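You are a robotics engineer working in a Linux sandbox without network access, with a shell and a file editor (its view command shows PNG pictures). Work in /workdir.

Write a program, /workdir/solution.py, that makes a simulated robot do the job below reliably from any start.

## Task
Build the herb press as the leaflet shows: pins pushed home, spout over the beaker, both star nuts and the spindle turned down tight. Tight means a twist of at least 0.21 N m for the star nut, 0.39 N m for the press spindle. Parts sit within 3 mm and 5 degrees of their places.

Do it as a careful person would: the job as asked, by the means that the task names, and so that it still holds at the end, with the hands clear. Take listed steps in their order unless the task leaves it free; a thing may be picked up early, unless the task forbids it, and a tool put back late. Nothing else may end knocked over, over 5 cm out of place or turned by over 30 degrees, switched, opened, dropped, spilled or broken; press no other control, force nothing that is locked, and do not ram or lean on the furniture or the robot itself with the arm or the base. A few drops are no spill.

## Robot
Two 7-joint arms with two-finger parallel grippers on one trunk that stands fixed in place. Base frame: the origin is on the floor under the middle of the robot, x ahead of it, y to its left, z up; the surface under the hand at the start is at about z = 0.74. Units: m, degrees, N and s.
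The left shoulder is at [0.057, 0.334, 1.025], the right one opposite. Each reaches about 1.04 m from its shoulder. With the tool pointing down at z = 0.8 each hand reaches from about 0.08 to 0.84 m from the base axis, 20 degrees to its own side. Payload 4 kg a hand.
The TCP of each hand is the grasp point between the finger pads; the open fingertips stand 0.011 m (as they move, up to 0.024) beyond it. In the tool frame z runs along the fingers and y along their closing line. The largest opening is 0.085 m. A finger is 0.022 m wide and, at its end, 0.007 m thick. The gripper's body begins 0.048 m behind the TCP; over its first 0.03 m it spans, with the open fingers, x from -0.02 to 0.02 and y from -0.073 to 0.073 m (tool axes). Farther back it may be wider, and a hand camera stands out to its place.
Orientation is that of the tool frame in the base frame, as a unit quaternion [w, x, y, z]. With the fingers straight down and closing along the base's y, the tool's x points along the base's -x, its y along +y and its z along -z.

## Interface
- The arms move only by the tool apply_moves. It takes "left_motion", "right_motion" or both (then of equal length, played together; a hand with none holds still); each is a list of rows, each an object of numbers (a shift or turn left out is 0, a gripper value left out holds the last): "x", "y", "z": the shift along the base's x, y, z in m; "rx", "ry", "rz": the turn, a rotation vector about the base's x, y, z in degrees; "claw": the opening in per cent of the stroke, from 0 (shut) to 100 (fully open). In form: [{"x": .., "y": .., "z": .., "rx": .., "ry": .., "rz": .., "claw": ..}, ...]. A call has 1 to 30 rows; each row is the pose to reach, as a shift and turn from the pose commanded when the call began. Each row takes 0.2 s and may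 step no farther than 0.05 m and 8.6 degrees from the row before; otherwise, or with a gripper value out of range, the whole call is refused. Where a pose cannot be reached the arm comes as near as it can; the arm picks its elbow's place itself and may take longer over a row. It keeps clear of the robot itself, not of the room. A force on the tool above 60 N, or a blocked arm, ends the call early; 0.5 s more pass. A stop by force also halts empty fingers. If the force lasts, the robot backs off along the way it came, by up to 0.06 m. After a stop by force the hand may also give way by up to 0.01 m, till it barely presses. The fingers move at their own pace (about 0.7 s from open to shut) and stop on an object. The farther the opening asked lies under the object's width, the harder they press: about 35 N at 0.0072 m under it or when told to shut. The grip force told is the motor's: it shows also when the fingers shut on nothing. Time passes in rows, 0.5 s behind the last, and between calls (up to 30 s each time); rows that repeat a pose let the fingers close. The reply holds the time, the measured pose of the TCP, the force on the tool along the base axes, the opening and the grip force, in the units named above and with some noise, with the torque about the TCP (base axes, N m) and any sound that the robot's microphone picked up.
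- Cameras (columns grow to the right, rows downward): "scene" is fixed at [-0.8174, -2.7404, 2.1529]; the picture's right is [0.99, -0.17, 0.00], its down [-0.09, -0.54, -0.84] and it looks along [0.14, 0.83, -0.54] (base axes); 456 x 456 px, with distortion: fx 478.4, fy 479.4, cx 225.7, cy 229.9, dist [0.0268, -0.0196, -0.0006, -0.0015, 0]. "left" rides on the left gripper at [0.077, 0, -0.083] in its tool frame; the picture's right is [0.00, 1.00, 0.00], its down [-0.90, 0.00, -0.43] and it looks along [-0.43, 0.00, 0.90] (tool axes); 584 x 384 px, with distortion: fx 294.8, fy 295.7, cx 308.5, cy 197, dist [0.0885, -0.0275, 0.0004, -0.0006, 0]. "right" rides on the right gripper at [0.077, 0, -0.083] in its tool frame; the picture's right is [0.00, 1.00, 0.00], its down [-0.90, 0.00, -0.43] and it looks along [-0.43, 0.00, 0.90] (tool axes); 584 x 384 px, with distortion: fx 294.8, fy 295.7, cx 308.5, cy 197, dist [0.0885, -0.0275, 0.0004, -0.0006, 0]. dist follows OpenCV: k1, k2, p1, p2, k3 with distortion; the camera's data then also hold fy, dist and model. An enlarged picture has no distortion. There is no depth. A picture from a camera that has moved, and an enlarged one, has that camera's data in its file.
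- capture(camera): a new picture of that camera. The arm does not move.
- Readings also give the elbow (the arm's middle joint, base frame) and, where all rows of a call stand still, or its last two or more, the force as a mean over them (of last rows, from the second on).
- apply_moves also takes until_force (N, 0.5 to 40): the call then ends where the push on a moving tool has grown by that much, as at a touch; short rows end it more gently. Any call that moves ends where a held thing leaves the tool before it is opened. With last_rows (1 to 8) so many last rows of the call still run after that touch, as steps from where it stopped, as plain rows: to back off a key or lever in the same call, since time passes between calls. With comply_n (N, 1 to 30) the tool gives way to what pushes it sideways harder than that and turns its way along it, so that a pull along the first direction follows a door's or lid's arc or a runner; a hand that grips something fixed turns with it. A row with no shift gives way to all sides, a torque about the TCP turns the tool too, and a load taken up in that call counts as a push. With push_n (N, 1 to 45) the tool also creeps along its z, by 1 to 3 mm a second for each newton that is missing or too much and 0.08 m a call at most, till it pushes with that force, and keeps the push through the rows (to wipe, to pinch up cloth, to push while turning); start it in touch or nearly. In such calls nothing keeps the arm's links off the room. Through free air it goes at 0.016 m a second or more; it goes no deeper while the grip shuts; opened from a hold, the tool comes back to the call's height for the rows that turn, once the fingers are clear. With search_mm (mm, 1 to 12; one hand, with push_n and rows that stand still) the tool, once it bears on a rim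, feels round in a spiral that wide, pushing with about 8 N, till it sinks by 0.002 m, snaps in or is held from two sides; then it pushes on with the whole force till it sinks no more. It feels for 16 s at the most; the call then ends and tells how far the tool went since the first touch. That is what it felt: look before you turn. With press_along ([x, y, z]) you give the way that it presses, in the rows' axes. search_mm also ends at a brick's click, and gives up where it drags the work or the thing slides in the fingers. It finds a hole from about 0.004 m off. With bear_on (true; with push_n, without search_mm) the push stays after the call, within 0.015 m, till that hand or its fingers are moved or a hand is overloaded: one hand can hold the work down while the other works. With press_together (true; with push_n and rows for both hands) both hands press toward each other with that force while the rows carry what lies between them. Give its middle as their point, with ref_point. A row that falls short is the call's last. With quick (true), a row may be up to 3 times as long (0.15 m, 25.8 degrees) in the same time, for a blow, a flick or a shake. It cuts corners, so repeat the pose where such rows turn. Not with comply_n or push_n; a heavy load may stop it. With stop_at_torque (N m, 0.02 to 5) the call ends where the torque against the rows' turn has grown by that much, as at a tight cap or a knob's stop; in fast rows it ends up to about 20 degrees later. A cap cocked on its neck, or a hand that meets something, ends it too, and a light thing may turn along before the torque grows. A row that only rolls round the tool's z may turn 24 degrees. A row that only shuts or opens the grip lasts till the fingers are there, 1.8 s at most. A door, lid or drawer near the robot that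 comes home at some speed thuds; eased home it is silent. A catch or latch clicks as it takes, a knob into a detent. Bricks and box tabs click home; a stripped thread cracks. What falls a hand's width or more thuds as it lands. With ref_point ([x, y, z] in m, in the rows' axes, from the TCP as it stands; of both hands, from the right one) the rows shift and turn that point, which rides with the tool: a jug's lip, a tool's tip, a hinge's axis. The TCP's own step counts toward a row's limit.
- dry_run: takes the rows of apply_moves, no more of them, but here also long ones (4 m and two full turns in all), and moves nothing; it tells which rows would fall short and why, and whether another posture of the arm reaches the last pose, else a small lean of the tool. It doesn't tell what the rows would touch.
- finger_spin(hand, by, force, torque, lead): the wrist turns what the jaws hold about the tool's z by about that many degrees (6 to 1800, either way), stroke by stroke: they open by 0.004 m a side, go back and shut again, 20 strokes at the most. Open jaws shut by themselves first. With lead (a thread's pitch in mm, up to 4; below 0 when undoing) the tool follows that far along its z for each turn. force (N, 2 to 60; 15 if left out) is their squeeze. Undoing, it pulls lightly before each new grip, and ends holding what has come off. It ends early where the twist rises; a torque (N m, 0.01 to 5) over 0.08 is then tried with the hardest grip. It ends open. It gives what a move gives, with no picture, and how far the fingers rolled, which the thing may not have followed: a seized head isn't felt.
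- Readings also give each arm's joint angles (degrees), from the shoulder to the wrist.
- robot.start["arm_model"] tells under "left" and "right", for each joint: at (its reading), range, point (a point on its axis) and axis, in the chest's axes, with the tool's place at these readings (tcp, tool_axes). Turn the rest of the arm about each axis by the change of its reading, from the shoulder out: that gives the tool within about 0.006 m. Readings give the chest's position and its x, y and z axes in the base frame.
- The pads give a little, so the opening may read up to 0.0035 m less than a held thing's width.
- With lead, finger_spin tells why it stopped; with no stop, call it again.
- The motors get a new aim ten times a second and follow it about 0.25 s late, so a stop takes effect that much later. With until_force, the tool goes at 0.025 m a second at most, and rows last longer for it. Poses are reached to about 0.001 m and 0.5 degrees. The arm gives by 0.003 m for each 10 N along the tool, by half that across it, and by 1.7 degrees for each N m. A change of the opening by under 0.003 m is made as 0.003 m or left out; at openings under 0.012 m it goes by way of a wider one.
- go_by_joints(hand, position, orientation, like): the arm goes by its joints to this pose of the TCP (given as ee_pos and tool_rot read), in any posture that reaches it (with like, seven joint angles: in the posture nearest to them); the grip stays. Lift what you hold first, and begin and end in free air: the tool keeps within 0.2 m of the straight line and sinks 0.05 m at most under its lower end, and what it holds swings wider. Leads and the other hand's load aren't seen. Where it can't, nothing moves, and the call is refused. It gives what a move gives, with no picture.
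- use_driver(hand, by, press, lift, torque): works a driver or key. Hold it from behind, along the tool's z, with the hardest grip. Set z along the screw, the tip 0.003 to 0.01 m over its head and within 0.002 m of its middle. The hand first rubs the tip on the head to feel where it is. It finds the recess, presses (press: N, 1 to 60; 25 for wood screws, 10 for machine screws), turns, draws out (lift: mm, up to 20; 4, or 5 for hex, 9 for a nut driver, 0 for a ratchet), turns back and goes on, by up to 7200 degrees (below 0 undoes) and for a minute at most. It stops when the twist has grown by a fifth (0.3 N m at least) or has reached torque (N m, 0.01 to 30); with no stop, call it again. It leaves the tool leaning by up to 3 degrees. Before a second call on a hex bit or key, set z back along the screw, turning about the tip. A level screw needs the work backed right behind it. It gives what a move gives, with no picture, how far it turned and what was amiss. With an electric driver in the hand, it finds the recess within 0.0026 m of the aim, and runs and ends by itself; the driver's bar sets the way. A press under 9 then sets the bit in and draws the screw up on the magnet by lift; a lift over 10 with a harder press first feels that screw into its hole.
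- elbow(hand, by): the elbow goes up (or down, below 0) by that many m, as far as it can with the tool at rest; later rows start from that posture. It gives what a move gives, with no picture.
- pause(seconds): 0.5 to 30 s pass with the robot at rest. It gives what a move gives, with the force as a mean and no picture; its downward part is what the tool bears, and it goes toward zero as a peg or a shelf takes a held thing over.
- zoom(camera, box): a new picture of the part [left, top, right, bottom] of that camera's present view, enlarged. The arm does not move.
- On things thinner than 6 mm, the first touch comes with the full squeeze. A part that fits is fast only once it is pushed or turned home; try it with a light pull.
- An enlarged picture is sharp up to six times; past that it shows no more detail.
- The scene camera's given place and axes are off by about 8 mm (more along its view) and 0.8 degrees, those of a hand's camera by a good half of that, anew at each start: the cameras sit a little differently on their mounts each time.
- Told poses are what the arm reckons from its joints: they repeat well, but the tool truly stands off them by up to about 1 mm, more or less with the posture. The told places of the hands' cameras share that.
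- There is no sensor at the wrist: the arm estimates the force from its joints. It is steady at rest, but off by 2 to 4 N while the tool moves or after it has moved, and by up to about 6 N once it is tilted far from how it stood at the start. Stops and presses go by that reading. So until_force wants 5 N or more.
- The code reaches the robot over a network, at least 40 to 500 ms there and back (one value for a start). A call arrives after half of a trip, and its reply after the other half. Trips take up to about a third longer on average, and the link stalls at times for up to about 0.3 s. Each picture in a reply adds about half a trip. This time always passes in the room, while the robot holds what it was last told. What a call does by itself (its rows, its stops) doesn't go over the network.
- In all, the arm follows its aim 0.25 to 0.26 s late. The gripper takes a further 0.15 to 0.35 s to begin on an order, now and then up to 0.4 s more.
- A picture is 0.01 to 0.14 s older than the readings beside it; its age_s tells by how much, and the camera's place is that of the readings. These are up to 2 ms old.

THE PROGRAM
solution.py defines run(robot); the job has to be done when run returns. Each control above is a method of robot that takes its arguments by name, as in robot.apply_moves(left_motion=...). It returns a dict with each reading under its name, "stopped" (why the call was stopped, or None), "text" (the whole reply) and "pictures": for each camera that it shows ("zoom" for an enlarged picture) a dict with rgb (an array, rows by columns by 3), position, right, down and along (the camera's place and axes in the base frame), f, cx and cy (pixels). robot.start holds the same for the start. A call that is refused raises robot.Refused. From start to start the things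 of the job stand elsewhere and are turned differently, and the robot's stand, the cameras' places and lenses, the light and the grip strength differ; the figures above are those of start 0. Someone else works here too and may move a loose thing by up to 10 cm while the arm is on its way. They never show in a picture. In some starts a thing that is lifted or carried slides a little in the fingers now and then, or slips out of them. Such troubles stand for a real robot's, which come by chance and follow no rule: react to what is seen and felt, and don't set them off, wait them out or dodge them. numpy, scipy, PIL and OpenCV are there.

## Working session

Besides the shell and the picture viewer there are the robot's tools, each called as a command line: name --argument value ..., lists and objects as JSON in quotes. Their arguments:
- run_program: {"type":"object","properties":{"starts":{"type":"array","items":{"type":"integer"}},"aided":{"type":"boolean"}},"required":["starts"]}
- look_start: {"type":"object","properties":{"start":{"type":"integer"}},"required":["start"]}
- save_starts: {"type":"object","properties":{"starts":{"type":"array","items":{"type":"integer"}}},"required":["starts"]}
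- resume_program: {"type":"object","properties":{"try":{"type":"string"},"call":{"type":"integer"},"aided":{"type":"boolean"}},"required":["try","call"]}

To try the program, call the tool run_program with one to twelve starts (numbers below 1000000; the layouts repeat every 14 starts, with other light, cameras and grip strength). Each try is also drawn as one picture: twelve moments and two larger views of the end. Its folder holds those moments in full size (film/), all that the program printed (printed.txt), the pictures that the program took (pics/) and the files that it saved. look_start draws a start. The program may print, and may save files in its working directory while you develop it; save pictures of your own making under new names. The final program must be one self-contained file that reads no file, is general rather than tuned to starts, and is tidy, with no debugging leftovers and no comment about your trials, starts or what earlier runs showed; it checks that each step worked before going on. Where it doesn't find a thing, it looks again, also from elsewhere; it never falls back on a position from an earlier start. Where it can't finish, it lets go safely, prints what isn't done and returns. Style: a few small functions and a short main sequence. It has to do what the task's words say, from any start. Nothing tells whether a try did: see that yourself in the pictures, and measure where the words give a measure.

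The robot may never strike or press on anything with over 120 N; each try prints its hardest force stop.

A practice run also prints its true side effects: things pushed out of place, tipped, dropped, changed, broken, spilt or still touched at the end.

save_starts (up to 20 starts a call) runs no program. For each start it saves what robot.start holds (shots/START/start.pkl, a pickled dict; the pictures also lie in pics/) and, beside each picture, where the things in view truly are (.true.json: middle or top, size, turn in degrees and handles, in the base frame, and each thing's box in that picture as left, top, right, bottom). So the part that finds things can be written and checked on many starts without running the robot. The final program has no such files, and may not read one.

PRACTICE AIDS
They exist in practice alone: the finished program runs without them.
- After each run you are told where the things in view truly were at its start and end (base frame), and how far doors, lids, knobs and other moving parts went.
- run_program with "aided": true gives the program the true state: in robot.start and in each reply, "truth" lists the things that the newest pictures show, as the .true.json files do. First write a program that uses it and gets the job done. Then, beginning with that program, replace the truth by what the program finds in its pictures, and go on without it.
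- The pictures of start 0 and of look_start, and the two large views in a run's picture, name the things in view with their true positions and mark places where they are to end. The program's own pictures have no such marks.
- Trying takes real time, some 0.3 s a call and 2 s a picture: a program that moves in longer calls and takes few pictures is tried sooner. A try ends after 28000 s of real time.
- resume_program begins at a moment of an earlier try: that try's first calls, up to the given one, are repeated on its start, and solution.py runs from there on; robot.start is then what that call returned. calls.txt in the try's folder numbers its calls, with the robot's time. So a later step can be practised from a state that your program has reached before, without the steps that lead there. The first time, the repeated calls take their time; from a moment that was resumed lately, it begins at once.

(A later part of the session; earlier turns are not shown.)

View /workdir/v/a.png

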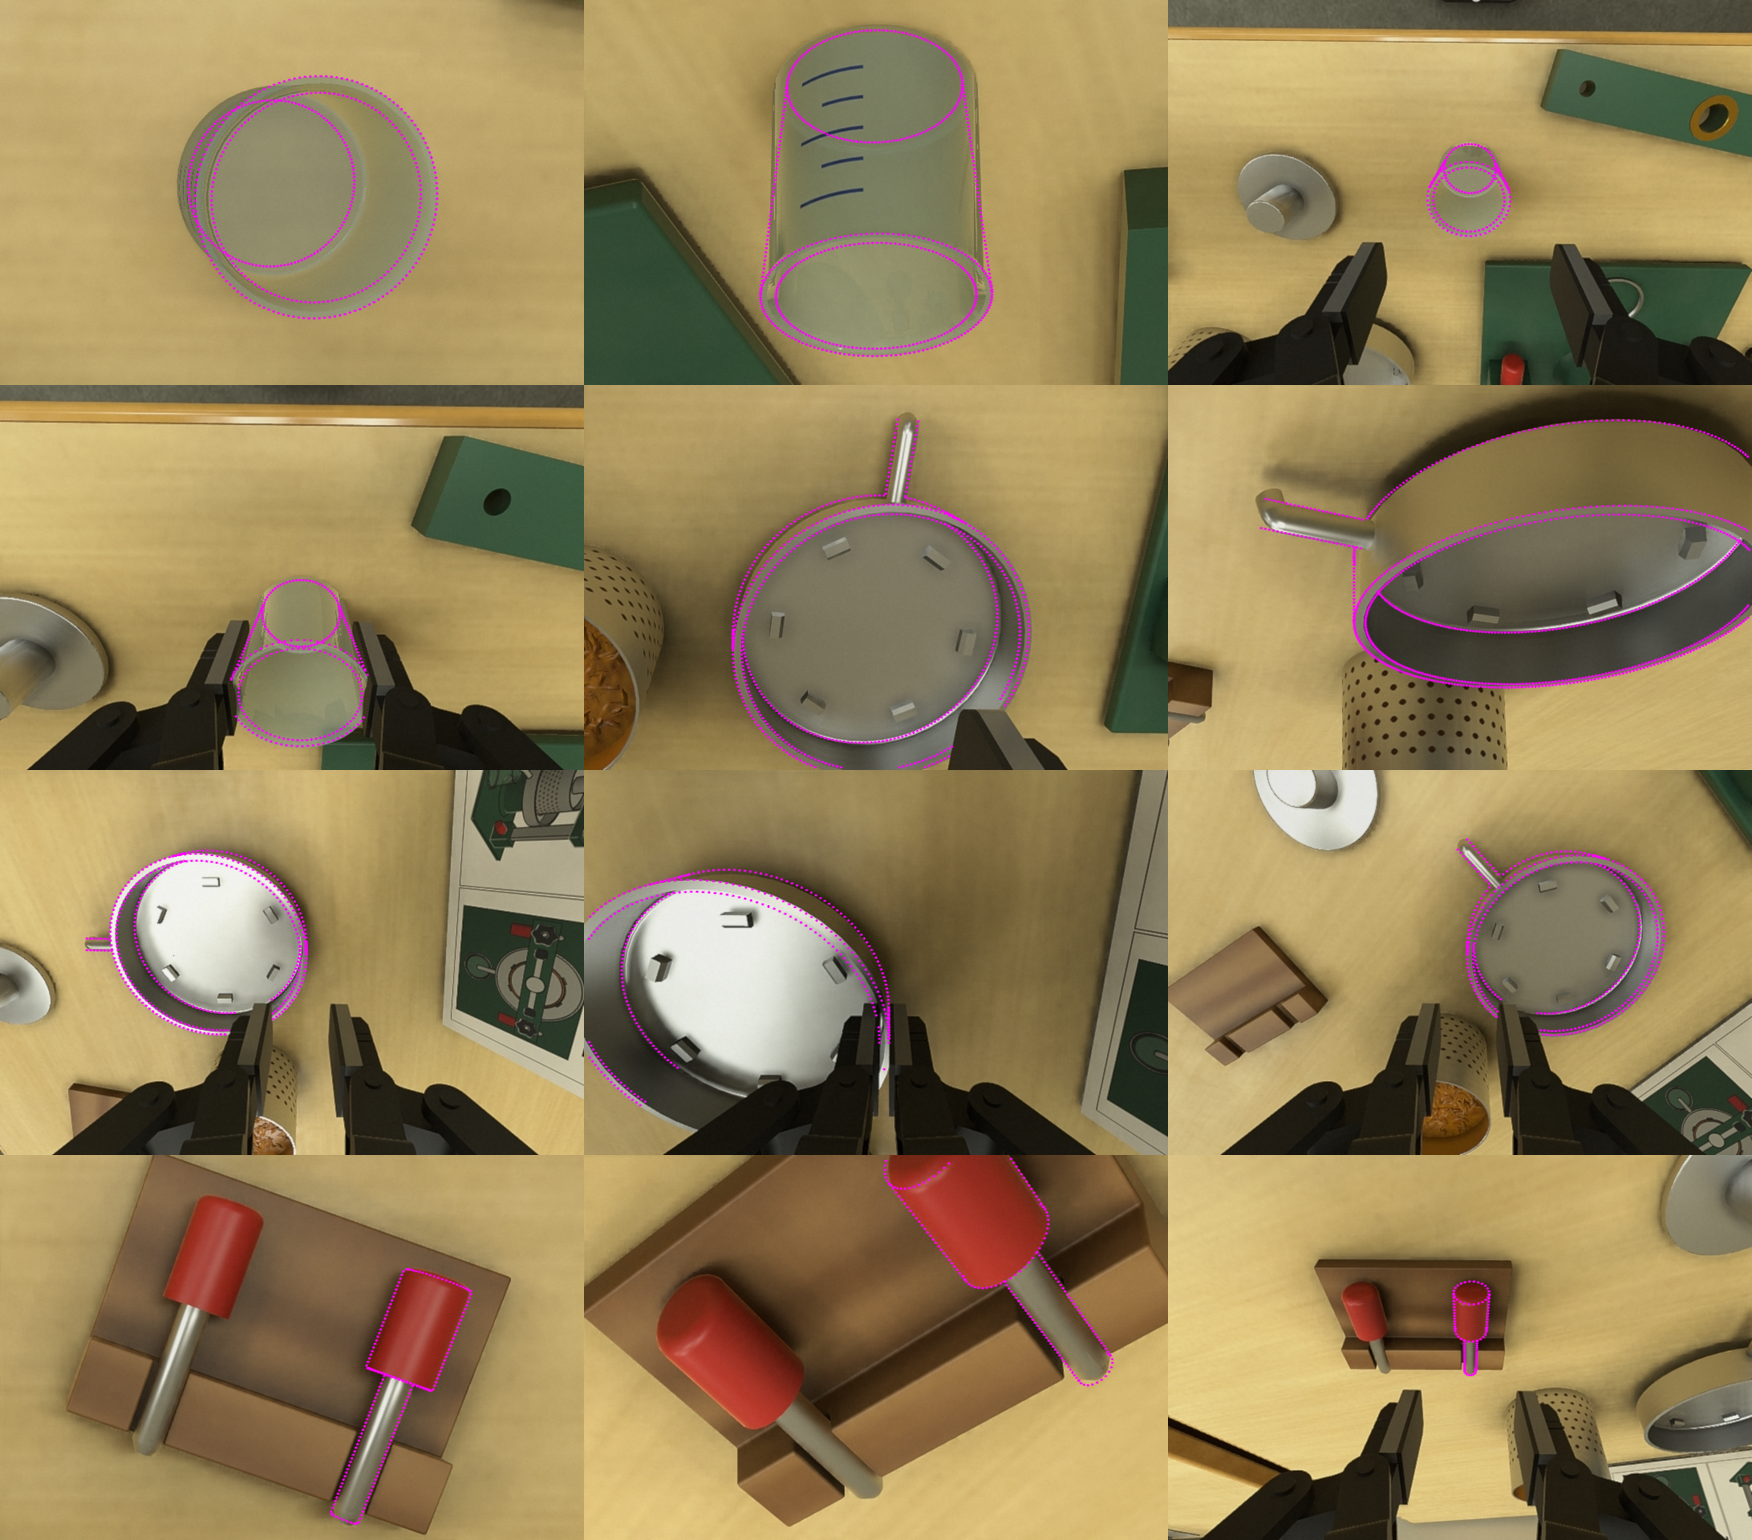

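```bash
cd /workdir; ls; ls src t runs; for f in src/*.py; do echo "=== $f"; cat $f; done
```

```text
dev0.py
dev1.py
devlib.py
hdr.py
mk.sh
mont.py
mounts.pkl
pics
runs
shots
solution.py
src
start0
t
v
runs:
002_start5
003_start0
004_start0
005_start0
006_start5
007_start0
007_start3
008_start0
009_start0
010_start0
011_start0
012_start0
013_start0
014_start0
015_start0
016_start0
017_start0
018_start0
019_start0
020_start0

src:
a_geom.py
b_solid.py
c_parts.py
d_vision.py

t:
1.py
10.py
11.py
12.py
13.py
2.py
3.py
4.py
5.py
6.py
7.py
8.py
9.py
=== src/a_geom.py
from functools import lru_cache

import cv2
import numpy as np
from scipy import ndimage
from scipy.spatial.transform import Rotation

TABLE = 0.74
UP = np.array([0.0, 0.0, 1.0])


def frame(pos=(0, 0, 0), turn=(0, 0, 0)):
    """A pose as a 4 x 4 matrix, from a place and a rotation vector in degrees."""
    pose = np.eye(4)
    pose[:3, :3] = cv2.Rodrigues(np.radians(np.asarray(turn, float)))[0]
    pose[:3, 3] = pos
    return pose


def yawed(yaw, pos=(0, 0, 0)):
    return frame(pos, (0, 0, yaw))


def inverse(pose):
    out = np.eye(4)
    out[:3, :3] = pose[:3, :3].T
    out[:3, 3] = -pose[:3, :3].T @ pose[:3, 3]
    return out


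def apply(pose, points):
    return np.asarray(points) @ pose[:3, :3].T + pose[:3, 3]


def turn_of(pose):
    return Rotation.from_matrix(pose[:3, :3]).as_rotvec(degrees=True)


def yaw_of(pose):
    return np.degrees(np.arctan2(pose[1, 0], pose[0, 0]))


def wrap(angle, period=360):
    return (angle + period / 2) % period - period / 2


def unit(vectors):
    return vectors / np.maximum(np.linalg.norm(vectors, axis=-1, keepdims=True), 1e-12)


DOWN = frame(turn=(0, 180, 0))


def tool_pose(state):
    """The pose for a state: x, y, z, the lean as a turn about x and y, and the yaw."""
    return frame(state[:3], (state[3], state[4], 0)) @ yawed(state[5]) @ DOWN


def tool_state(pose, near_yaw=0.0):
    axis = np.cross(-UP, pose[:3, 2])
    lean = unit(axis) * np.degrees(np.arctan2(np.linalg.norm(axis), -pose[2, 2]))
    yaw = yaw_of(frame(turn=-lean) @ pose @ DOWN)
    return np.r_[pose[:3, 3], lean[:2], near_yaw + wrap(yaw - near_yaw)]
=== src/b_solid.py


class Solid:
    """A box, or a cylinder along its own z. Sizes are in mm. A flat one is only a mark to be seen."""

    def __init__(self, size, at, turn=(0, 0, 0), bore=0, lobes=0, taper=0, rims=(-1, 1), clear=False):
        self.round = len(size) == 2
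        self.half = np.array([size[0], size[-2], size[-1]]) / 2000
        self.pose = frame(np.array(at) / 1000, turn)
        self.back = inverse(self.pose)
        self.bore, self.lobes, self.taper = bore / 2000, lobes / 1000, taper / 2000
        self.rims, self.clear = rims, clear
        self.mark = size[-1] == 0

    def distance(self, points):
        p = apply(self.back, points)
        gaps = np.abs(p) - self.half
        if self.round:
            radius = np.hypot(p[:, 0], p[:, 1])
            wall = np.maximum(radius - self.half[0], self.bore - radius if self.bore else -1)
            gaps = np.c_[wall, gaps[:, 2]]
        return np.linalg.norm(np.maximum(gaps, 0), axis=1) + np.minimum(gaps.max(axis=1), 0)

    def hides(self, eye, points):
        """Which of the points it screens from the eye."""
        start = apply(self.back, eye)
        way = apply(self.back, points) - start
        way[np.abs(way) < 1e-9] = 1e-9
        half = self.half - [self.lobes * 2, self.lobes * 2, 0] - 0.0003
        ends = np.array([(-half - start) / way, (half - start) / way])
        enter, leave = np.maximum(ends.min(axis=0).max(axis=1), 0), np.minimum(ends.max(axis=0).min(axis=1), 1)
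        if not self.round:
            return enter < leave
        flat = (way[:, :2] ** 2).sum(axis=1)
        middle = -way[:, :2] @ start[:2] / flat
        miss = start[:2] @ start[:2] - middle ** 2 * flat
        outer, inner = (np.sqrt(np.maximum(r ** 2 - miss, 0) / flat) for r in (half[0], self.bore + 0.0003))
        enter, leave = np.maximum(enter, middle - outer), np.minimum(leave, middle + outer)
        through_bore = (self.bore > 0) & (enter >= middle - inner) & (leave <= middle + inner)
        return (enter < leave) & ~through_bore

    def edges(self, eye, step):
        """Points on its edges and on its outline as seen from the eye, with their directions."""
        curves = []
        radius, _, height = self.half
        if self.round:
            angle = np.linspace(0, 2 * np.pi, max(16, int(2 * np.pi * radius / step)) + 1)
            outer = radius - self.lobes * (1 - np.cos(6 * angle))
            rims = [(outer, height), (self.bore, height)] if 1 in self.rims else []
            rims += [(outer - self.taper, -height)] if -1 in self.rims and height else []
            curves += [np.c_[r * np.cos(angle), r * np.sin(angle), 0 * angle + z] for r, z in rims if np.any(r)]
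            x, y, _ = apply(self.back, eye)
            if np.hypot(x, y) > 1.5 * radius and height and not self.lobes:
                for a in np.arctan2(y, x) + np.array([-1, 1]) * np.arccos(radius / np.hypot(x, y)):
                    ends = [[r * np.cos(a), r * np.sin(a), z] for r, z in ((radius - self.taper, -height), (radius, height))]
                    curves.append(np.linspace(*ends, int(2 * height / step) + 3))
        else:
            corners = {(x, y, z) for x in (-1, 1) for y in (-1, 1) for z in ((0,) if self.mark else (-1, 1))}
            for corner in sorted(corners):
                for axis in np.flatnonzero(np.array(corner) < 0):
                    start = corner * self.half
                    end = np.where(np.arange(3) == axis, -start, start)
                    curves.append(np.linspace(start, end, int(2 * self.half[axis] / step) + 3))
        points = np.vstack([(c[1:] + c[:-1]) / 2 for c in curves] + [np.zeros((0, 3))])
        ways = np.vstack([unit(np.diff(c, axis=0)) for c in curves] + [np.zeros((0, 3))])
        return apply(self.pose, points), ways @ self.pose[:3, :3].T

    def skin(self, step):
        """Points all over its surface."""
        axes = [np.linspace(-h, h, int(np.ceil(2 * h / step)) + 1) for h in self.half]
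        grid = np.stack(np.meshgrid(*axes), axis=-1).reshape(-1, 3)
        grid = grid[np.isclose(np.abs(grid), self.half).any(axis=1)]
        if self.round:
            radius = np.maximum(np.hypot(grid[:, 0], grid[:, 1]), 1e-9)
            wanted = np.maximum(np.abs(grid[:, :2]).max(axis=1), self.bore)
            grid[:, :2] *= (wanted / radius)[:, None]
        return apply(self.pose, grid)


class Thing:
    """A rigid thing made of solids, at a pose."""

    def __init__(self, kind, solids, pose=None):
        self.kind, self.solids = kind, solids
        self.pose = np.eye(4) if pose is None else pose
        self.body = [s for s in solids if not s.mark]

    def hides(self, eye, points):
        back = inverse(self.pose)
        eye, points = apply(back, eye), apply(back, points)
        return np.any([s.hides(eye, points) & (not s.clear) for s in self.body], axis=0)

    def edges(self, eye, step, others=()):
        """Its edge points that the eye can see and their directions, in its own frame."""
        points, ways = [], []
        for solid in self.solids:
            p, w = solid.edges(apply(inverse(self.pose), eye), step)
            keep = np.ones(len(p), bool)
            for other in self.body:
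                if other is not solid and not solid.mark:
                    keep &= other.distance(p) > 0.0002
            points.append(p[keep])
            ways.append(w[keep])
        points, ways = np.vstack(points), np.vstack(ways)
        for thing in (self, *others):
            seen = ~thing.hides(eye, apply(self.pose, points))
            points, ways = points[seen], ways[seen]
        return points, ways
=== src/c_parts.py


ALONG_X, ALONG_Y = (0, 90, 0), (90, 0, 0)
SIDES = (1, -1)
SHAPES = {
    "base": [Solid((185, 210, 0), (-32.6, 0, 10)), Solid((59.8, 58), (0, 0, 39)),
             Solid((51.3, 0), (-90, 0, 14.3), bore=46.2)]
    + [solid for s in SIDES for solid in (Solid((33.3, 35.7, 40.3), (0, 80 * s, 30.15)),
                                          Solid((12.9, 20.9, 0), (0, 80 * s, 50.3)),
                                          Solid((8.8, 0), (-16.7, 80 * s, 35), ALONG_X))],
    "rest": [Solid((80, 230, 40), (0, 0, 20)), Solid((17.7, 0), (0, -75, 40))],
    "cradle": [Solid((71, 100, 8), (0, 0, 4)), Solid((20, 100, 10.5), (25.5, 0, 13.25))],
    "upright": [Solid((12, 20, 154), (0, 0, 77)), Solid((8, 26), (0, 0, 167))],
    "pin": [Solid((18, 27), (-13.5, 0, 0), ALONG_X), Solid((8, 40), (20, 0, 0), ALONG_X)],
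    "beaker": [Solid((41.5, 49), (0, 0, 24.5), bore=38), Solid((43, 0), (0, 0, 51))],
    "pan": [Solid((116.9, 22), (0, 0, 22), bore=111.9), Solid((111, 12), (0, 0, 7), rims=()),
            Solid((7.7, 34), (-75, 0, 15), ALONG_X, rims=())],
    "basket": [Solid((75.6, 70), (0, 0, 35), bore=73)],
    "plate": [Solid((68.6, 5.5), (0, 0, 2.75)), Solid((24, 26), (0, 0, 18.5))],
    "crossbar": [Solid((34, 200, 16), (0, 0, 8)), Solid((27.5, 0), (0, 0, 16), bore=17.3)]
    + [Solid((9.3, 0), (0, 80 * s, 16)) for s in SIDES],
    "nut": [Solid((33, 12), (0, 0, 14), lobes=1.5), Solid((22, 8), (0, 0, 4)), Solid((8, 0), (0, 0, 20))],
    "spindle": [Solid((16, 64), (0, 0, 32)), Solid((25.7, 24), (0, 0, 76)),
                Solid((8.8, 86), (0, 0, 76), ALONG_Y, rims=())]
    + [Solid((15.6, 14), (0, 50 * s, 76), ALONG_Y) for s in SIDES],
}


def fingertip(opening):
    """How far the fingertips stand beyond the TCP at this opening, both in mm."""
    return np.sqrt(57.1 ** 2 - (opening / 2 - 5.7) ** 2) - 33.1


@lru_cache
def gripper(opening):
    """The solids of a hand in the tool frame, the four of the fingers first."""
    half, tip = opening / 2, fingertip(opening)
    paired = [(-11, 11, half, half + 7, tip - 37.5, tip), (-11, 11, half + 7, half + 13, tip - 37.5, tip - 6),
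              (-19.5, 19.5, half - 2, half + 31, tip - 55, tip - 38),
              (-19.5, 19.5, half - 2, 52 + half / 2, -50, tip - 48), (-20, 20, 0, 62 + half / 4, -90, -47)]
    spans = [(x0, x1, s * y0, s * y1, z0, z1) for x0, x1, y0, y1, z0, z1 in paired for s in SIDES]
    spans += [(64, 97, -15, 15, -116, -84), (37, 70, -15, 15, -125, -95), (-54, -30, -18, 18, -120, -83),
              (34, 79, -47, 47, -166, -134)]
    boxes = [Solid(np.abs(np.diff(span)[::2]), np.reshape(span, (3, 2)).mean(axis=1)) for span in spans]
    return boxes + [Solid((78, 270), (0, 0, -225))]
=== src/d_vision.py


class Picture:
    """An undistorted picture from an arm's camera, with the tool's pose and the things that screen the view."""

    def __init__(self, data, arm, tool, screens=()):
        self.rgb, self.f, self.centre = data["rgb"], data["f"], np.array([data["cx"], data["cy"]])
        self.arm, self.tool, self.screens = arm, tool, list(screens)
        lab = cv2.cvtColor(self.rgb.astype(np.float32) / 255, cv2.COLOR_RGB2Lab) * np.float32([1, 1.5, 1.5])
        self.lab = cv2.GaussianBlur(lab, (0, 0), 0.8)

    @property
    def pose(self):
        return self.tool @ self.arm.mount

    @property
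    def eye(self):
        return self.pose[:3, 3]

    def project(self, points):
        p = apply(inverse(self.pose), points)
        return self.centre + self.f * p[..., :2] / np.maximum(p[..., 2:], 1e-3)

    def on_level(self, pixels, z):
        """Where the rays of these pixels meet the height z."""
        rays = np.c_[(pixels - self.centre) / self.f, np.ones(len(pixels))] @ self.pose[:3, :3].T
        return self.eye + rays * ((z - self.eye[2]) / rays[:, 2:])

    def scale(self, point):
        """Pixels per metre at that point."""
        return self.f / max(apply(inverse(self.pose), point)[2], 0.02)

    def shows(self, pixels, margin=3):
        return np.all((pixels >= margin) & (pixels < np.array(self.rgb.shape[1::-1]) - margin), axis=-1)


def sample(image, pixels):
    flat = pixels.reshape(len(pixels), -1, 2).astype(np.float32)
    values = cv2.remap(image, flat, None, cv2.INTER_LINEAR, borderMode=cv2.BORDER_REPLICATE)
    return values.reshape(pixels.shape[:-1] + image.shape[2:])


def outline(thing, picture, others=(), gap=4):
    """The thing's visible edge points, in its own frame, with their pixels and normals."""
    step = max(gap / picture.scale(thing.pose[:3, 3]), 0.001)
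    points, ways = thing.edges(picture.eye, step, [*others, *picture.screens])
    pixels = picture.project(apply(thing.pose, points))
    along = picture.project(apply(thing.pose, points + ways * step)) - pixels
    keep = picture.shows(pixels) & (np.linalg.norm(along, axis=1) > 0.3 * gap)
    return points[keep], pixels[keep], unit(along[keep])[:, ::-1] * [1, -1]


def match(thing, picture, reach, others=()):
    """For each edge point of the thing, the nearest strong edge of the picture within some pixels."""
    points, pixels, normals = outline(thing, picture, others)
    if not len(points):
        return points, pixels, normals, np.zeros(0), np.zeros(0)
    offsets = np.arange(-np.ceil(2 * reach) - 1, np.ceil(2 * reach) + 1.1, 0.5)
    across = pixels[:, None] + offsets[:, None] * normals[:, None]
    colours = np.mean([sample(picture.lab, across + k * (normals[:, ::-1] * [1, -1])[:, None])
                       for k in (-1.5, 0, 1.5)], axis=0)
    slope = np.linalg.norm(colours[:, 2:] - colours[:, :-2], axis=2)
    before, here, after = slope[:, :-2], slope[:, 1:-1], slope[:, 2:]
    offsets = offsets[2:-2]
    worth = np.where((here >= before) & (here > after), np.sqrt(here), 0) * np.exp(-0.5 * (offsets / reach) ** 2)
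    best = np.arange(len(points)), worth.argmax(axis=1)
    shift = offsets[best[1]] + 0.25 * (before - after)[best] / np.minimum((before + after - 2 * here)[best], -1e-6)
    weight = np.clip((here[best] - 0.6) / 2, 0, 1) * (worth[best] > 0)
    shift = np.where(weight > 0, shift, 2 * reach)
    return points, pixels + shift[:, None] * normals, normals, weight, shift


def equations(thing, picture, matches, tolerance):
    """The misses of matched edges in pixels, their weights, and how they change as the points move."""
    points, pixels, normals, weight, _ = matches
    places = apply(thing.pose, points)
    miss = ((pixels - picture.project(places)) * normals).sum(axis=1)
    local = apply(inverse(picture.pose), places)
    pull = np.c_[normals, -(normals * local[:, :2]).sum(axis=1) / local[:, 2]] * picture.f / local[:, 2:]
    weight = weight / (1 + (miss / tolerance) ** 2) ** 2 / tolerance ** 2
    return miss, weight, places, pull @ picture.pose[:3, :3].T


def lever(axes, places, pull):
    """How the misses change per metre and degree of a shift and turn in these axes."""
    return np.c_[pull @ axes[:3, :3], np.radians(np.cross(places - axes[:3, 3], pull) @ axes[:3, :3])]


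def fit(thing, pictures, spread, axes=None, others=(), reach=0.002):
    """Move the thing onto its edges in the pictures, as far as it may in each of six ways.

    Returns the share of its edge points that then lie on an edge."""
    axes = yawed(0, thing.pose[:3, 3]) if axes is None else axes
    start, spread, moved = thing.pose, np.asarray(spread, float), np.zeros(6)
    for share in (1, 0.7, 0.5, 0.3, 0.2, 0.1):
        ranges = [max(share * reach * p.scale(thing.pose[:3, 3]), 1.5) for p in pictures]
        matches = [match(thing, p, r, others) for p, r in zip(pictures, ranges)]
        for _ in range(3):
            normal, aim = np.eye(6), -moved
            for picture, found, tolerance in zip(pictures, matches, ranges):
                miss, weight, places, pull = equations(thing, picture, found, tolerance)
                change = lever(axes, places, pull) * spread
                normal += change.T * weight @ change
                aim += change.T * weight @ miss
            moved = moved + np.linalg.solve(normal, aim)
            thing.pose = axes @ frame(*np.split(moved * spread, 2)) @ inverse(axes) @ start
    hits = np.concatenate([found[3] * (np.abs(found[4]) < r) for found, r in zip(matches, ranges)])
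    return hits.sum() / max(len(hits), 20)
```

```bash
cd /workdir; cat devlib.py; echo ======; cat dev0.py; echo ======; cat dev1.py; echo =====; cat mk.sh; echo ====; cat /tmp/c1.py; echo; cat mont.py
```

```text
import pickle,glob,sys
from PIL import Image
for f in ['a_geom','b_solid','c_parts','d_vision']: exec(open(f'/workdir/src/{f}.py').read())
from scipy.optimize import least_squares
np.set_printoptions(precision=4,suppress=True,linewidth=170)
def overlay(pic,things,scale=1,others=()):
    im=cv2.resize(pic.rgb,None,fx=scale,fy=scale,interpolation=cv2.INTER_CUBIC)
    for t in things:
        _,px,_=outline(t,pic,others)
        for u,v in ((px+.5)*scale-.5): cv2.circle(im,(int(round(u*16)),int(round(v*16))),10,(255,0,255),-1,cv2.LINE_AA,4)
    return im
def sheet(ims,out,cols=3):
    h=max(i.shape[0] for i in ims);w=max(i.shape[1] for i in ims)
    o=np.zeros((h*((len(ims)+cols-1)//cols),w*cols,3),np.uint8)
    for k,i in enumerate(ims): o[h*(k//cols):h*(k//cols)+i.shape[0],w*(k%cols):w*(k%cols)+i.shape[1]]=i
    Image.fromarray(o).save(out)
def ld(f): return pickle.load(open(f,'rb'))
def ortho(pic,origin,ex,ey,w,h,res=.0002):
    """rectify on a plane; grid lines each 10 mm"""
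    a=np.arange(-w/2,w/2,res);b=np.arange(h/2,-h/2,-res)
    P=np.array(origin)+a[None,:,None]*np.array(ex)+b[:,None,None]*np.array(ey)
    im=sample(pic.rgb,pic.project(P)).copy()
    g=im.copy()
    for v in np.arange(-.3,.3,.01):
        c=(255,255,0) if abs(v)<1e-6 else (255,0,255)
        cv2.line(g,(int(round((v+w/2)/res)),0),(int(round((v+w/2)/res)),9999),c,1); cv2.line(g,(0,int(round((h/2-v)/res))),(9999,int(round((h/2-v)/res))),c,1)
    return cv2.addWeighted(im,.7,g,.3,0)
def bundle(model,d,free,groups,mounts,fitmount=True,reaches=(3,2,1.5,1,.7),pose_free=(0,1,5),picsig=(.0005,.1),verbose=True):
    """groups: list of (pose, [pics]); pics have .key into mounts. Fits dims, poses, mounts and a small pose error per picture."""
    keys=sorted(mounts) if fitmount else []
    allp=[p for _,ps in groups for p in ps]
    x=np.r_[[d[k] for k in free],np.zeros(6*len(keys)+6*len(groups)+6*len(allp))]
    def unpack(x):
        dd=dict(d);dd.update(zip(free,x));i=len(free);M=dict(mounts)
        for k in keys: M[k]=mounts[k]@frame(x[i:i+3]/1000,x[i+3:i+6]);i+=6
        Ps=[];pr=[]
        for P,_ in groups:
            Ps.append(frame(P[:3,3]+x[i:i+3]/1000,x[i+3:i+6])@frame(turn=turn_of(P)));pr+=[x[i+j]*(.02 if j in pose_free else 100) for j in range(6)];i+=6
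        for p in allp:
            p.arm.mount=M[p.key]@frame(x[i:i+3]/1000,x[i+3:i+6]);pr+=list(x[i:i+3]/1000/picsig[0]*3)+list(x[i+3:i+6]/picsig[1]*3);i+=6
        return dd,M,Ps,np.array(pr)
    for reach in reaches:
        dd,M,Ps,_=unpack(x);S=model(dd);rec=[]
        for g,(P,(_,ps)) in enumerate(zip(Ps,groups)):
            t=Thing('x',S,P)
            for p in ps:
                r=max(1.5,reach/1000*p.scale(P[:3,3]))
                pts,px,n,w,sh=match(t,p,r)
                eye=apply(inverse(P),p.eye);step=max(4/p.scale(P[:3,3]),.001)
                E=[s.edges(eye,step)[0] for s in S]
                dist=np.array([np.linalg.norm(pts[:,None]-e[None],axis=2).min(1) if len(e) else np.full(len(pts),9.) for e in E]);idx=dist.argmin(0)
                nc=np.array([apply(S[i].back,q)/np.maximum(S[i].half,1e-9) for i,q in zip(idx,pts)])
                rec.append((g,p,idx,nc,px,n,np.sqrt(w/(1+(sh/r)**2)**2)))
        def res(x):
            dd,M,Ps,pr=unpack(x);S=model(dd);out=[pr,(x[:len(free)]-[d[k] for k in free])*.1]
            H=np.array([s.half for s in S]);T=np.array([s.pose for s in S])
            for g,p,idx,nc,px,n,w in rec:
                q=np.einsum('nij,nj->ni',T[idx,:3,:3],nc*H[idx])+T[idx,:3,3]
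                out.append(((px-p.project(apply(Ps[g],q)))*n).sum(1)*w)
            return np.concatenate(out)
        sol=least_squares(res,x,max_nfev=6,x_scale=1.);x=sol.x
    dd,M,Ps,_=unpack(x)
    if verbose:
        print({k:round(float(dd[k]),2) for k in free},'rms',round(float(np.sqrt(np.mean(sol.fun**2))),3))
        for P in Ps: print('  pose',P[:3,3],turn_of(P).round(2))
        for k in keys: print('  mount',k,(M[k][:3,3]*1000).round(2),turn_of(M[k]).round(2))
    return dd,M,Ps
from types import SimpleNamespace as NS
M0={'0left':frame(np.array([82.1684,-3.0727,-85.9221])/1e3,[-19.8542,-19.803,88.5971]),'0right':frame(np.array([75.6555,0.2736,-83.1007])/1e3,[-20.053,-19.8599,87.7108])}
def pic(f,key=None,mounts=M0):
    d=ld(f); key=key or '0'+d['hand']
    p=Picture(d,NS(mount=mounts[key]),d['tool'],[Thing('hand',gripper(round(d['width']*1000)),d['tool'])]);p.key=key;return p
======
import pickle
CAM=np.array([.077,0,-.083])
class Hand:
    def __init__(s,robot,name):
        s.robot,s.name=robot,name; s.side=1 if name=='left' else -1
        s.state=np.zeros(6); s.read(robot.start)
    def read(s,o,yaw=None,aim=None):
        s.o=o; w,x,y,z=o[s.name+'_tool_rot']; s.pose=np.eye(4); s.pose[:3,:3]=Rotation.from_quat([x,y,z,w]).as_matrix(); s.pose[:3,3]=o[s.name+'_ee_pos']
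        s.state=tool_state(s.pose,s.state[5] if yaw is None else yaw)
        if aim is not None and np.abs((s.state-aim)*[1e3,1e3,1e3,1,1,1]).max()<4: s.state=aim+.25*(s.state-aim)
        s.aim=tool_pose(s.state)
    def go(s,*states,claw=None,step=.04,**k):
        path=[];a=s.state
        for b in states:
            b=np.array(b,float);d=b-a
            n=int(np.ceil(max(1,np.linalg.norm(d[:3])/step,(np.linalg.norm(d[3:5])+abs(d[5]))/8)))
            path+=[a+d*(i+1)/n for i in range(n)];a=b
        for i in range(0,len(path),20):
            rows=[]
            for q in path[i:i+20]:
                T=tool_pose(q); rows.append(dict(zip(['x','y','z','rx','ry','rz'],map(float,np.r_[q[:3]-s.aim[:3,3],turn_of(T@inverse(s.aim))]))))
                if claw is not None: rows[-1]['claw']=claw
            o=s.robot.apply_moves(**{s.name+'_motion':rows},**k); s.read(o,q[5],None if o['stopped'] or k else q)
            if 'reach' in o['text']: raise SystemError(o['text'][-400:])
            if o['stopped']: break
        return o
    def shot(s,name,box=(0,0,584,384)):
        p=s.robot.zoom(camera=s.name,box=list(box))['pictures']['zoom']; p['tool']=s.pose; p['hand']=s.name; p['width']=s.o[s.name+'_gripper_width']; p['joints']=s.o[s.name+'_joint angles']
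        pickle.dump(p,open(name+'.pkl','wb')); return p
def view(P,yaw,lean,az,dist,a=15):
    q=np.r_[0,0,0,lean*np.sin(np.radians(az)),-lean*np.cos(np.radians(az)),yaw]; T=tool_pose(q); a=np.radians(a)
    q[:3]=np.array(P)-T[:3,:3]@(np.array([-np.sin(a),0,np.cos(a)])*dist+CAM); return q
======
MOUNT={'left':np.array([[1.0, -5e-06, 0.000973, -0.002807], [1e-05, 0.999985, -0.005491, -0.002684], [-0.000973, 0.005491, 0.999984, -0.005056], [0.0, 0.0, 0.0, 1.0]]),'right':np.array([[0.999888, 0.014285, 0.004511, 0.000594], [-0.014279, 0.999897, -0.001405, 0.001626], [-0.00453, 0.001341, 0.999989, 0.000621], [0.0, 0.0, 0.0, 1.0]])}

np.set_printoptions(precision=4,suppress=True,linewidth=170)
from PIL import Image
def T(kind,pose): return Thing(kind,SHAPES[kind],pose)
def look(h,name,box=(0,0,584,384)):
    p=Picture(h.shot(name,box),MOUNT[h.name]); p.name=name; return p
def draw(p,things,others=()):
    im=cv2.resize(p.rgb,None,fx=1.5,fy=1.5,interpolation=cv2.INTER_CUBIC)
    for t in things:
        _,px,_=outline(t,p,others)
        for u,v in ((px+.5)*1.5-.5): cv2.circle(im,(int(round(u*16)),int(round(v*16))),10,(255,0,255),-1,cv2.LINE_AA,4)
    Image.fromarray(im).save(p.name+'.png')
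def rep(h,tag=''):
    o=h.o;n=h.name
    print(tag,'t',o['time'],(h.state*[1e3,1e3,1e3,1,1,1]).round(1),'F',o[n+'_force'],'M',o[n+'_moment'],'w',o[n+'_gripper_width'],'g',o[n+'_finger_force'],o['stopped'],[l for l in o['text'].split('\n') if 'ound' in l or 'heard' in l])
def grip(h,mm,rows=5):
    return h.go(*[h.state]*rows,claw=min(100,mm/.852))
def rel(h,d=(0,0,0),**k):
    return h.go(h.state+np.r_[d,[0]*(6-len(d))],**k)
def truth(o,name):
    return [(t['centre'],t['yaw'],t['tilt']) for t in o.get('truth',[]) if name in t['name']]
def note(o): return [l for l in o['text'].split('\n') if not any(l.startswith(k) for k in ('time','left_','right_','chest','left joints','right joints'))]
def rep(h,tag=''):
    o=h.o;n=h.name
    print(tag,'t',o['time'],(tool_state(h.pose,h.state[5])*[1e3,1e3,1e3,1,1,1]).round(1),'F',o[n+'_force'],'M',o[n+'_moment'],'w',o[n+'_gripper_width'],'g',o[n+'_finger_force'],[l[:200] for l in note(o)])
def inhand(h,t,name,spread=(.002,.0003,.002,0,2,0),others=(),box=(0,0,584,384)):
    t.pose=h.pose@t.held; p=look(h,name,box); s=fit(t,[p],spread,axes=h.pose,others=others); e=inverse(h.pose)@t.pose@inverse(t.held); t.held=inverse(h.pose)@t.pose
    print(name,'share',round(s,2),'slid',(e[:3,3]*1000).round(2),turn_of(e).round(2)); return p
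def insert(h,t,seat,above,beyond=.003,yaw=None,force=10,axis=(0,0,1),step=.004,**k):
    y=h.state[5] if yaw is None else yaw; ax=np.array(axis)
    q=tool_state(seat@inverse(t.held),y)
    h.go(q+np.r_[ax*above,0,0,0]); o=h.go(q-np.r_[ax*beyond,0,0,0],step=step,until_force=force,**k); rep(h,'in')
    print('   off seat',((h.pose@t.held)[:3,3]-seat[:3,3])*1000); return o
def press(h,force,way=(0,0,-1),rows=3,**k):
    o=h.robot.apply_moves(**{h.name+'_motion':[{}]*rows},push_n=force,press_along=[float(v) for v in way],**k); h.read(o); rep(h,'press'); return o
def off(h,t,seat): print('   off seat',(inverse(seat)@h.pose@t.held)[:3,3]*1000,turn_of(inverse(seat)@h.pose@t.held).round(1))
def at(t,pose,yaw): return tool_state(pose@inverse(t.held),yaw)
def up(q,z): return q+[0,0,z,0,0,0]
BASE=yawed(0,(.5978,.1007,.74))
def pick(h,t,G,yaw,opening,squeeze,name,spread=(.003,.003,0,0,0,0),lift=.16,others=()):
    t.held=inverse(G)
    h.go(up(at(t,t.pose,yaw),.2),up(at(t,t.pose,yaw),.08),claw=min(100,opening/.852))
    p=look(h,name+'0'); print(name,fit(t,[p],spread,reach=.004,others=others),t.pose[:3,3],turn_of(t.pose)); draw(p,[t])
    q=at(t,t.pose,yaw); h.go(up(q,.04)); h.go(q,step=.005,until_force=8); rep(h,'at'); grip(h,squeeze); rep(h,'grip')
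    h0=t.held; p=inhand(h,t,name+'1'); draw(p,[t]); t.held=h0
    rel(h,(0,0,.02),step=.005); rel(h,(0,0,lift)); rep(h,'lift')
    p=inhand(h,t,name+'2'); draw(p,[t]); t.held=h0
def seated(h,t,seat,name,others=(),spread=(.002,.002,.004,0,0,0)):
    t.pose=seat; p=look(h,name); print('seated',fit(t,[p],spread,axes=seat,others=others,reach=.003),(t.pose[:3,3]-seat[:3,3])*1000,turn_of(t.pose)); draw(p,[t],others)
def call(h,name,**k):
    o=getattr(h.robot,name)(hand=h.name,**k); h.read(o); rep(h,name); return o
=====
#!/bin/bash
# dev: mk.sh test.py -> solution.py (physical tests with the dev Hand class)
cd /workdir
cat src/a_geom.py src/b_solid.py src/c_parts.py src/d_vision.py dev0.py dev1.py "$1" > solution.py
====
exec(open('/workdir/devlib.py').read()); exec(open('/workdir/src/c_parts.py').read())
import copy
def run(s,c,usetool):
    base=Thing('base',SHAPES['base'],yawed(0,c)); pics=[]
    for h in ('left','right'):
        for i in range(4):
            d=ld(f'runs/007_start{s}/cal_{h}{i}.pkl'); p=Picture(d,np.eye(4)); p.h=h; p.tool=d['tool']
            if usetool:
                if i==0: nom=inverse(d['tool'])@p.told
                p.told=d['tool']@nom
            pics.append(p)
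    found=[]
    for p in pics:
        t=copy.copy(base); fit(t,[p],[.01,.01,.01,1,1,2],reach=.008); found.append(match(t,p,1.5))
    P0=base.pose
    def res(x):
        base.pose=P0@frame((x[0]/1e3,x[1]/1e3,0),(0,0,x[2])); out=[]
        for p,f in zip(pics,found):
            k=3 if p.h=='left' else 9; p.mount=frame(x[k:k+3]/1e3,x[k+3:k+6])
            out.append(((f[1]-p.project(apply(base.pose,f[0])))*f[2]).sum(1)*np.sqrt(f[3]))
        return np.concatenate(out)
    sol=least_squares(res,np.zeros(15),loss='soft_l1',f_scale=.5); r=res(sol.x)
    print(s,usetool,'rms',np.sqrt(np.mean(r**2)).round(3),'med',np.median(abs(r)).round(3),base.pose[:3,3],sol.x[2].round(2))
    for h in ('left','right'):
        ms=[inverse(p.tool)@p.pose for p in pics if p.h==h]; print('   ',h,np.mean([m[:3,3] for m in ms],0)*1e3,np.mean([turn_of(m) for m in ms],0))
    for p in pics:
        t=copy.copy(base); fit(t,[p],[.003,.003,0,0,0,1],reach=.001); print('     ',((t.pose[:2,3]-base.pose[:2,3])*1e3).round(2),end='')
    print()
for s,c in ((0,(.598,.1,.74)),(3,(.698,-.05,.74))):
    for u in (0,1): run(s,c,u)

import sys,pickle,numpy as np
from PIL import Image,ImageDraw
def load(f):
    if f.endswith('.pkl'): return Image.fromarray(pickle.load(open(f,'rb'))['rgb'])
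    return Image.open(f).convert('RGB')
def mont(fs,out,cols=3,rot=0,scale=1):
    ims=[load(f) for f in fs]
    w=int(max(i.width for i in ims)*scale);h=int(max(i.height for i in ims)*scale)
    im=Image.new('RGB',(w*cols,h*((len(fs)+cols-1)//cols)))
    d=ImageDraw.Draw(im)
    for i,(f,a) in enumerate(zip(fs,ims)):
        if rot: a=a.rotate(180)
        if scale!=1: a=a.resize((int(a.width*scale),int(a.height*scale)),Image.LANCZOS)
        im.paste(a,(w*(i%cols),h*(i//cols))); d.text((w*(i%cols)+3,h*(i//cols)+3),'/'.join(f.split('/')[-3:])[-44:],fill=(255,0,0))
    im.save(out)
if __name__=='__main__':
    a=sys.argv[1:]; o={}
    while a[0].startswith('-'):
        o[a[0][1:]]=float(a[1]); a=a[2:]
    mont(a[1:],a[0],int(o.get('c',3)),o.get('r',0),o.get('s',1))
```

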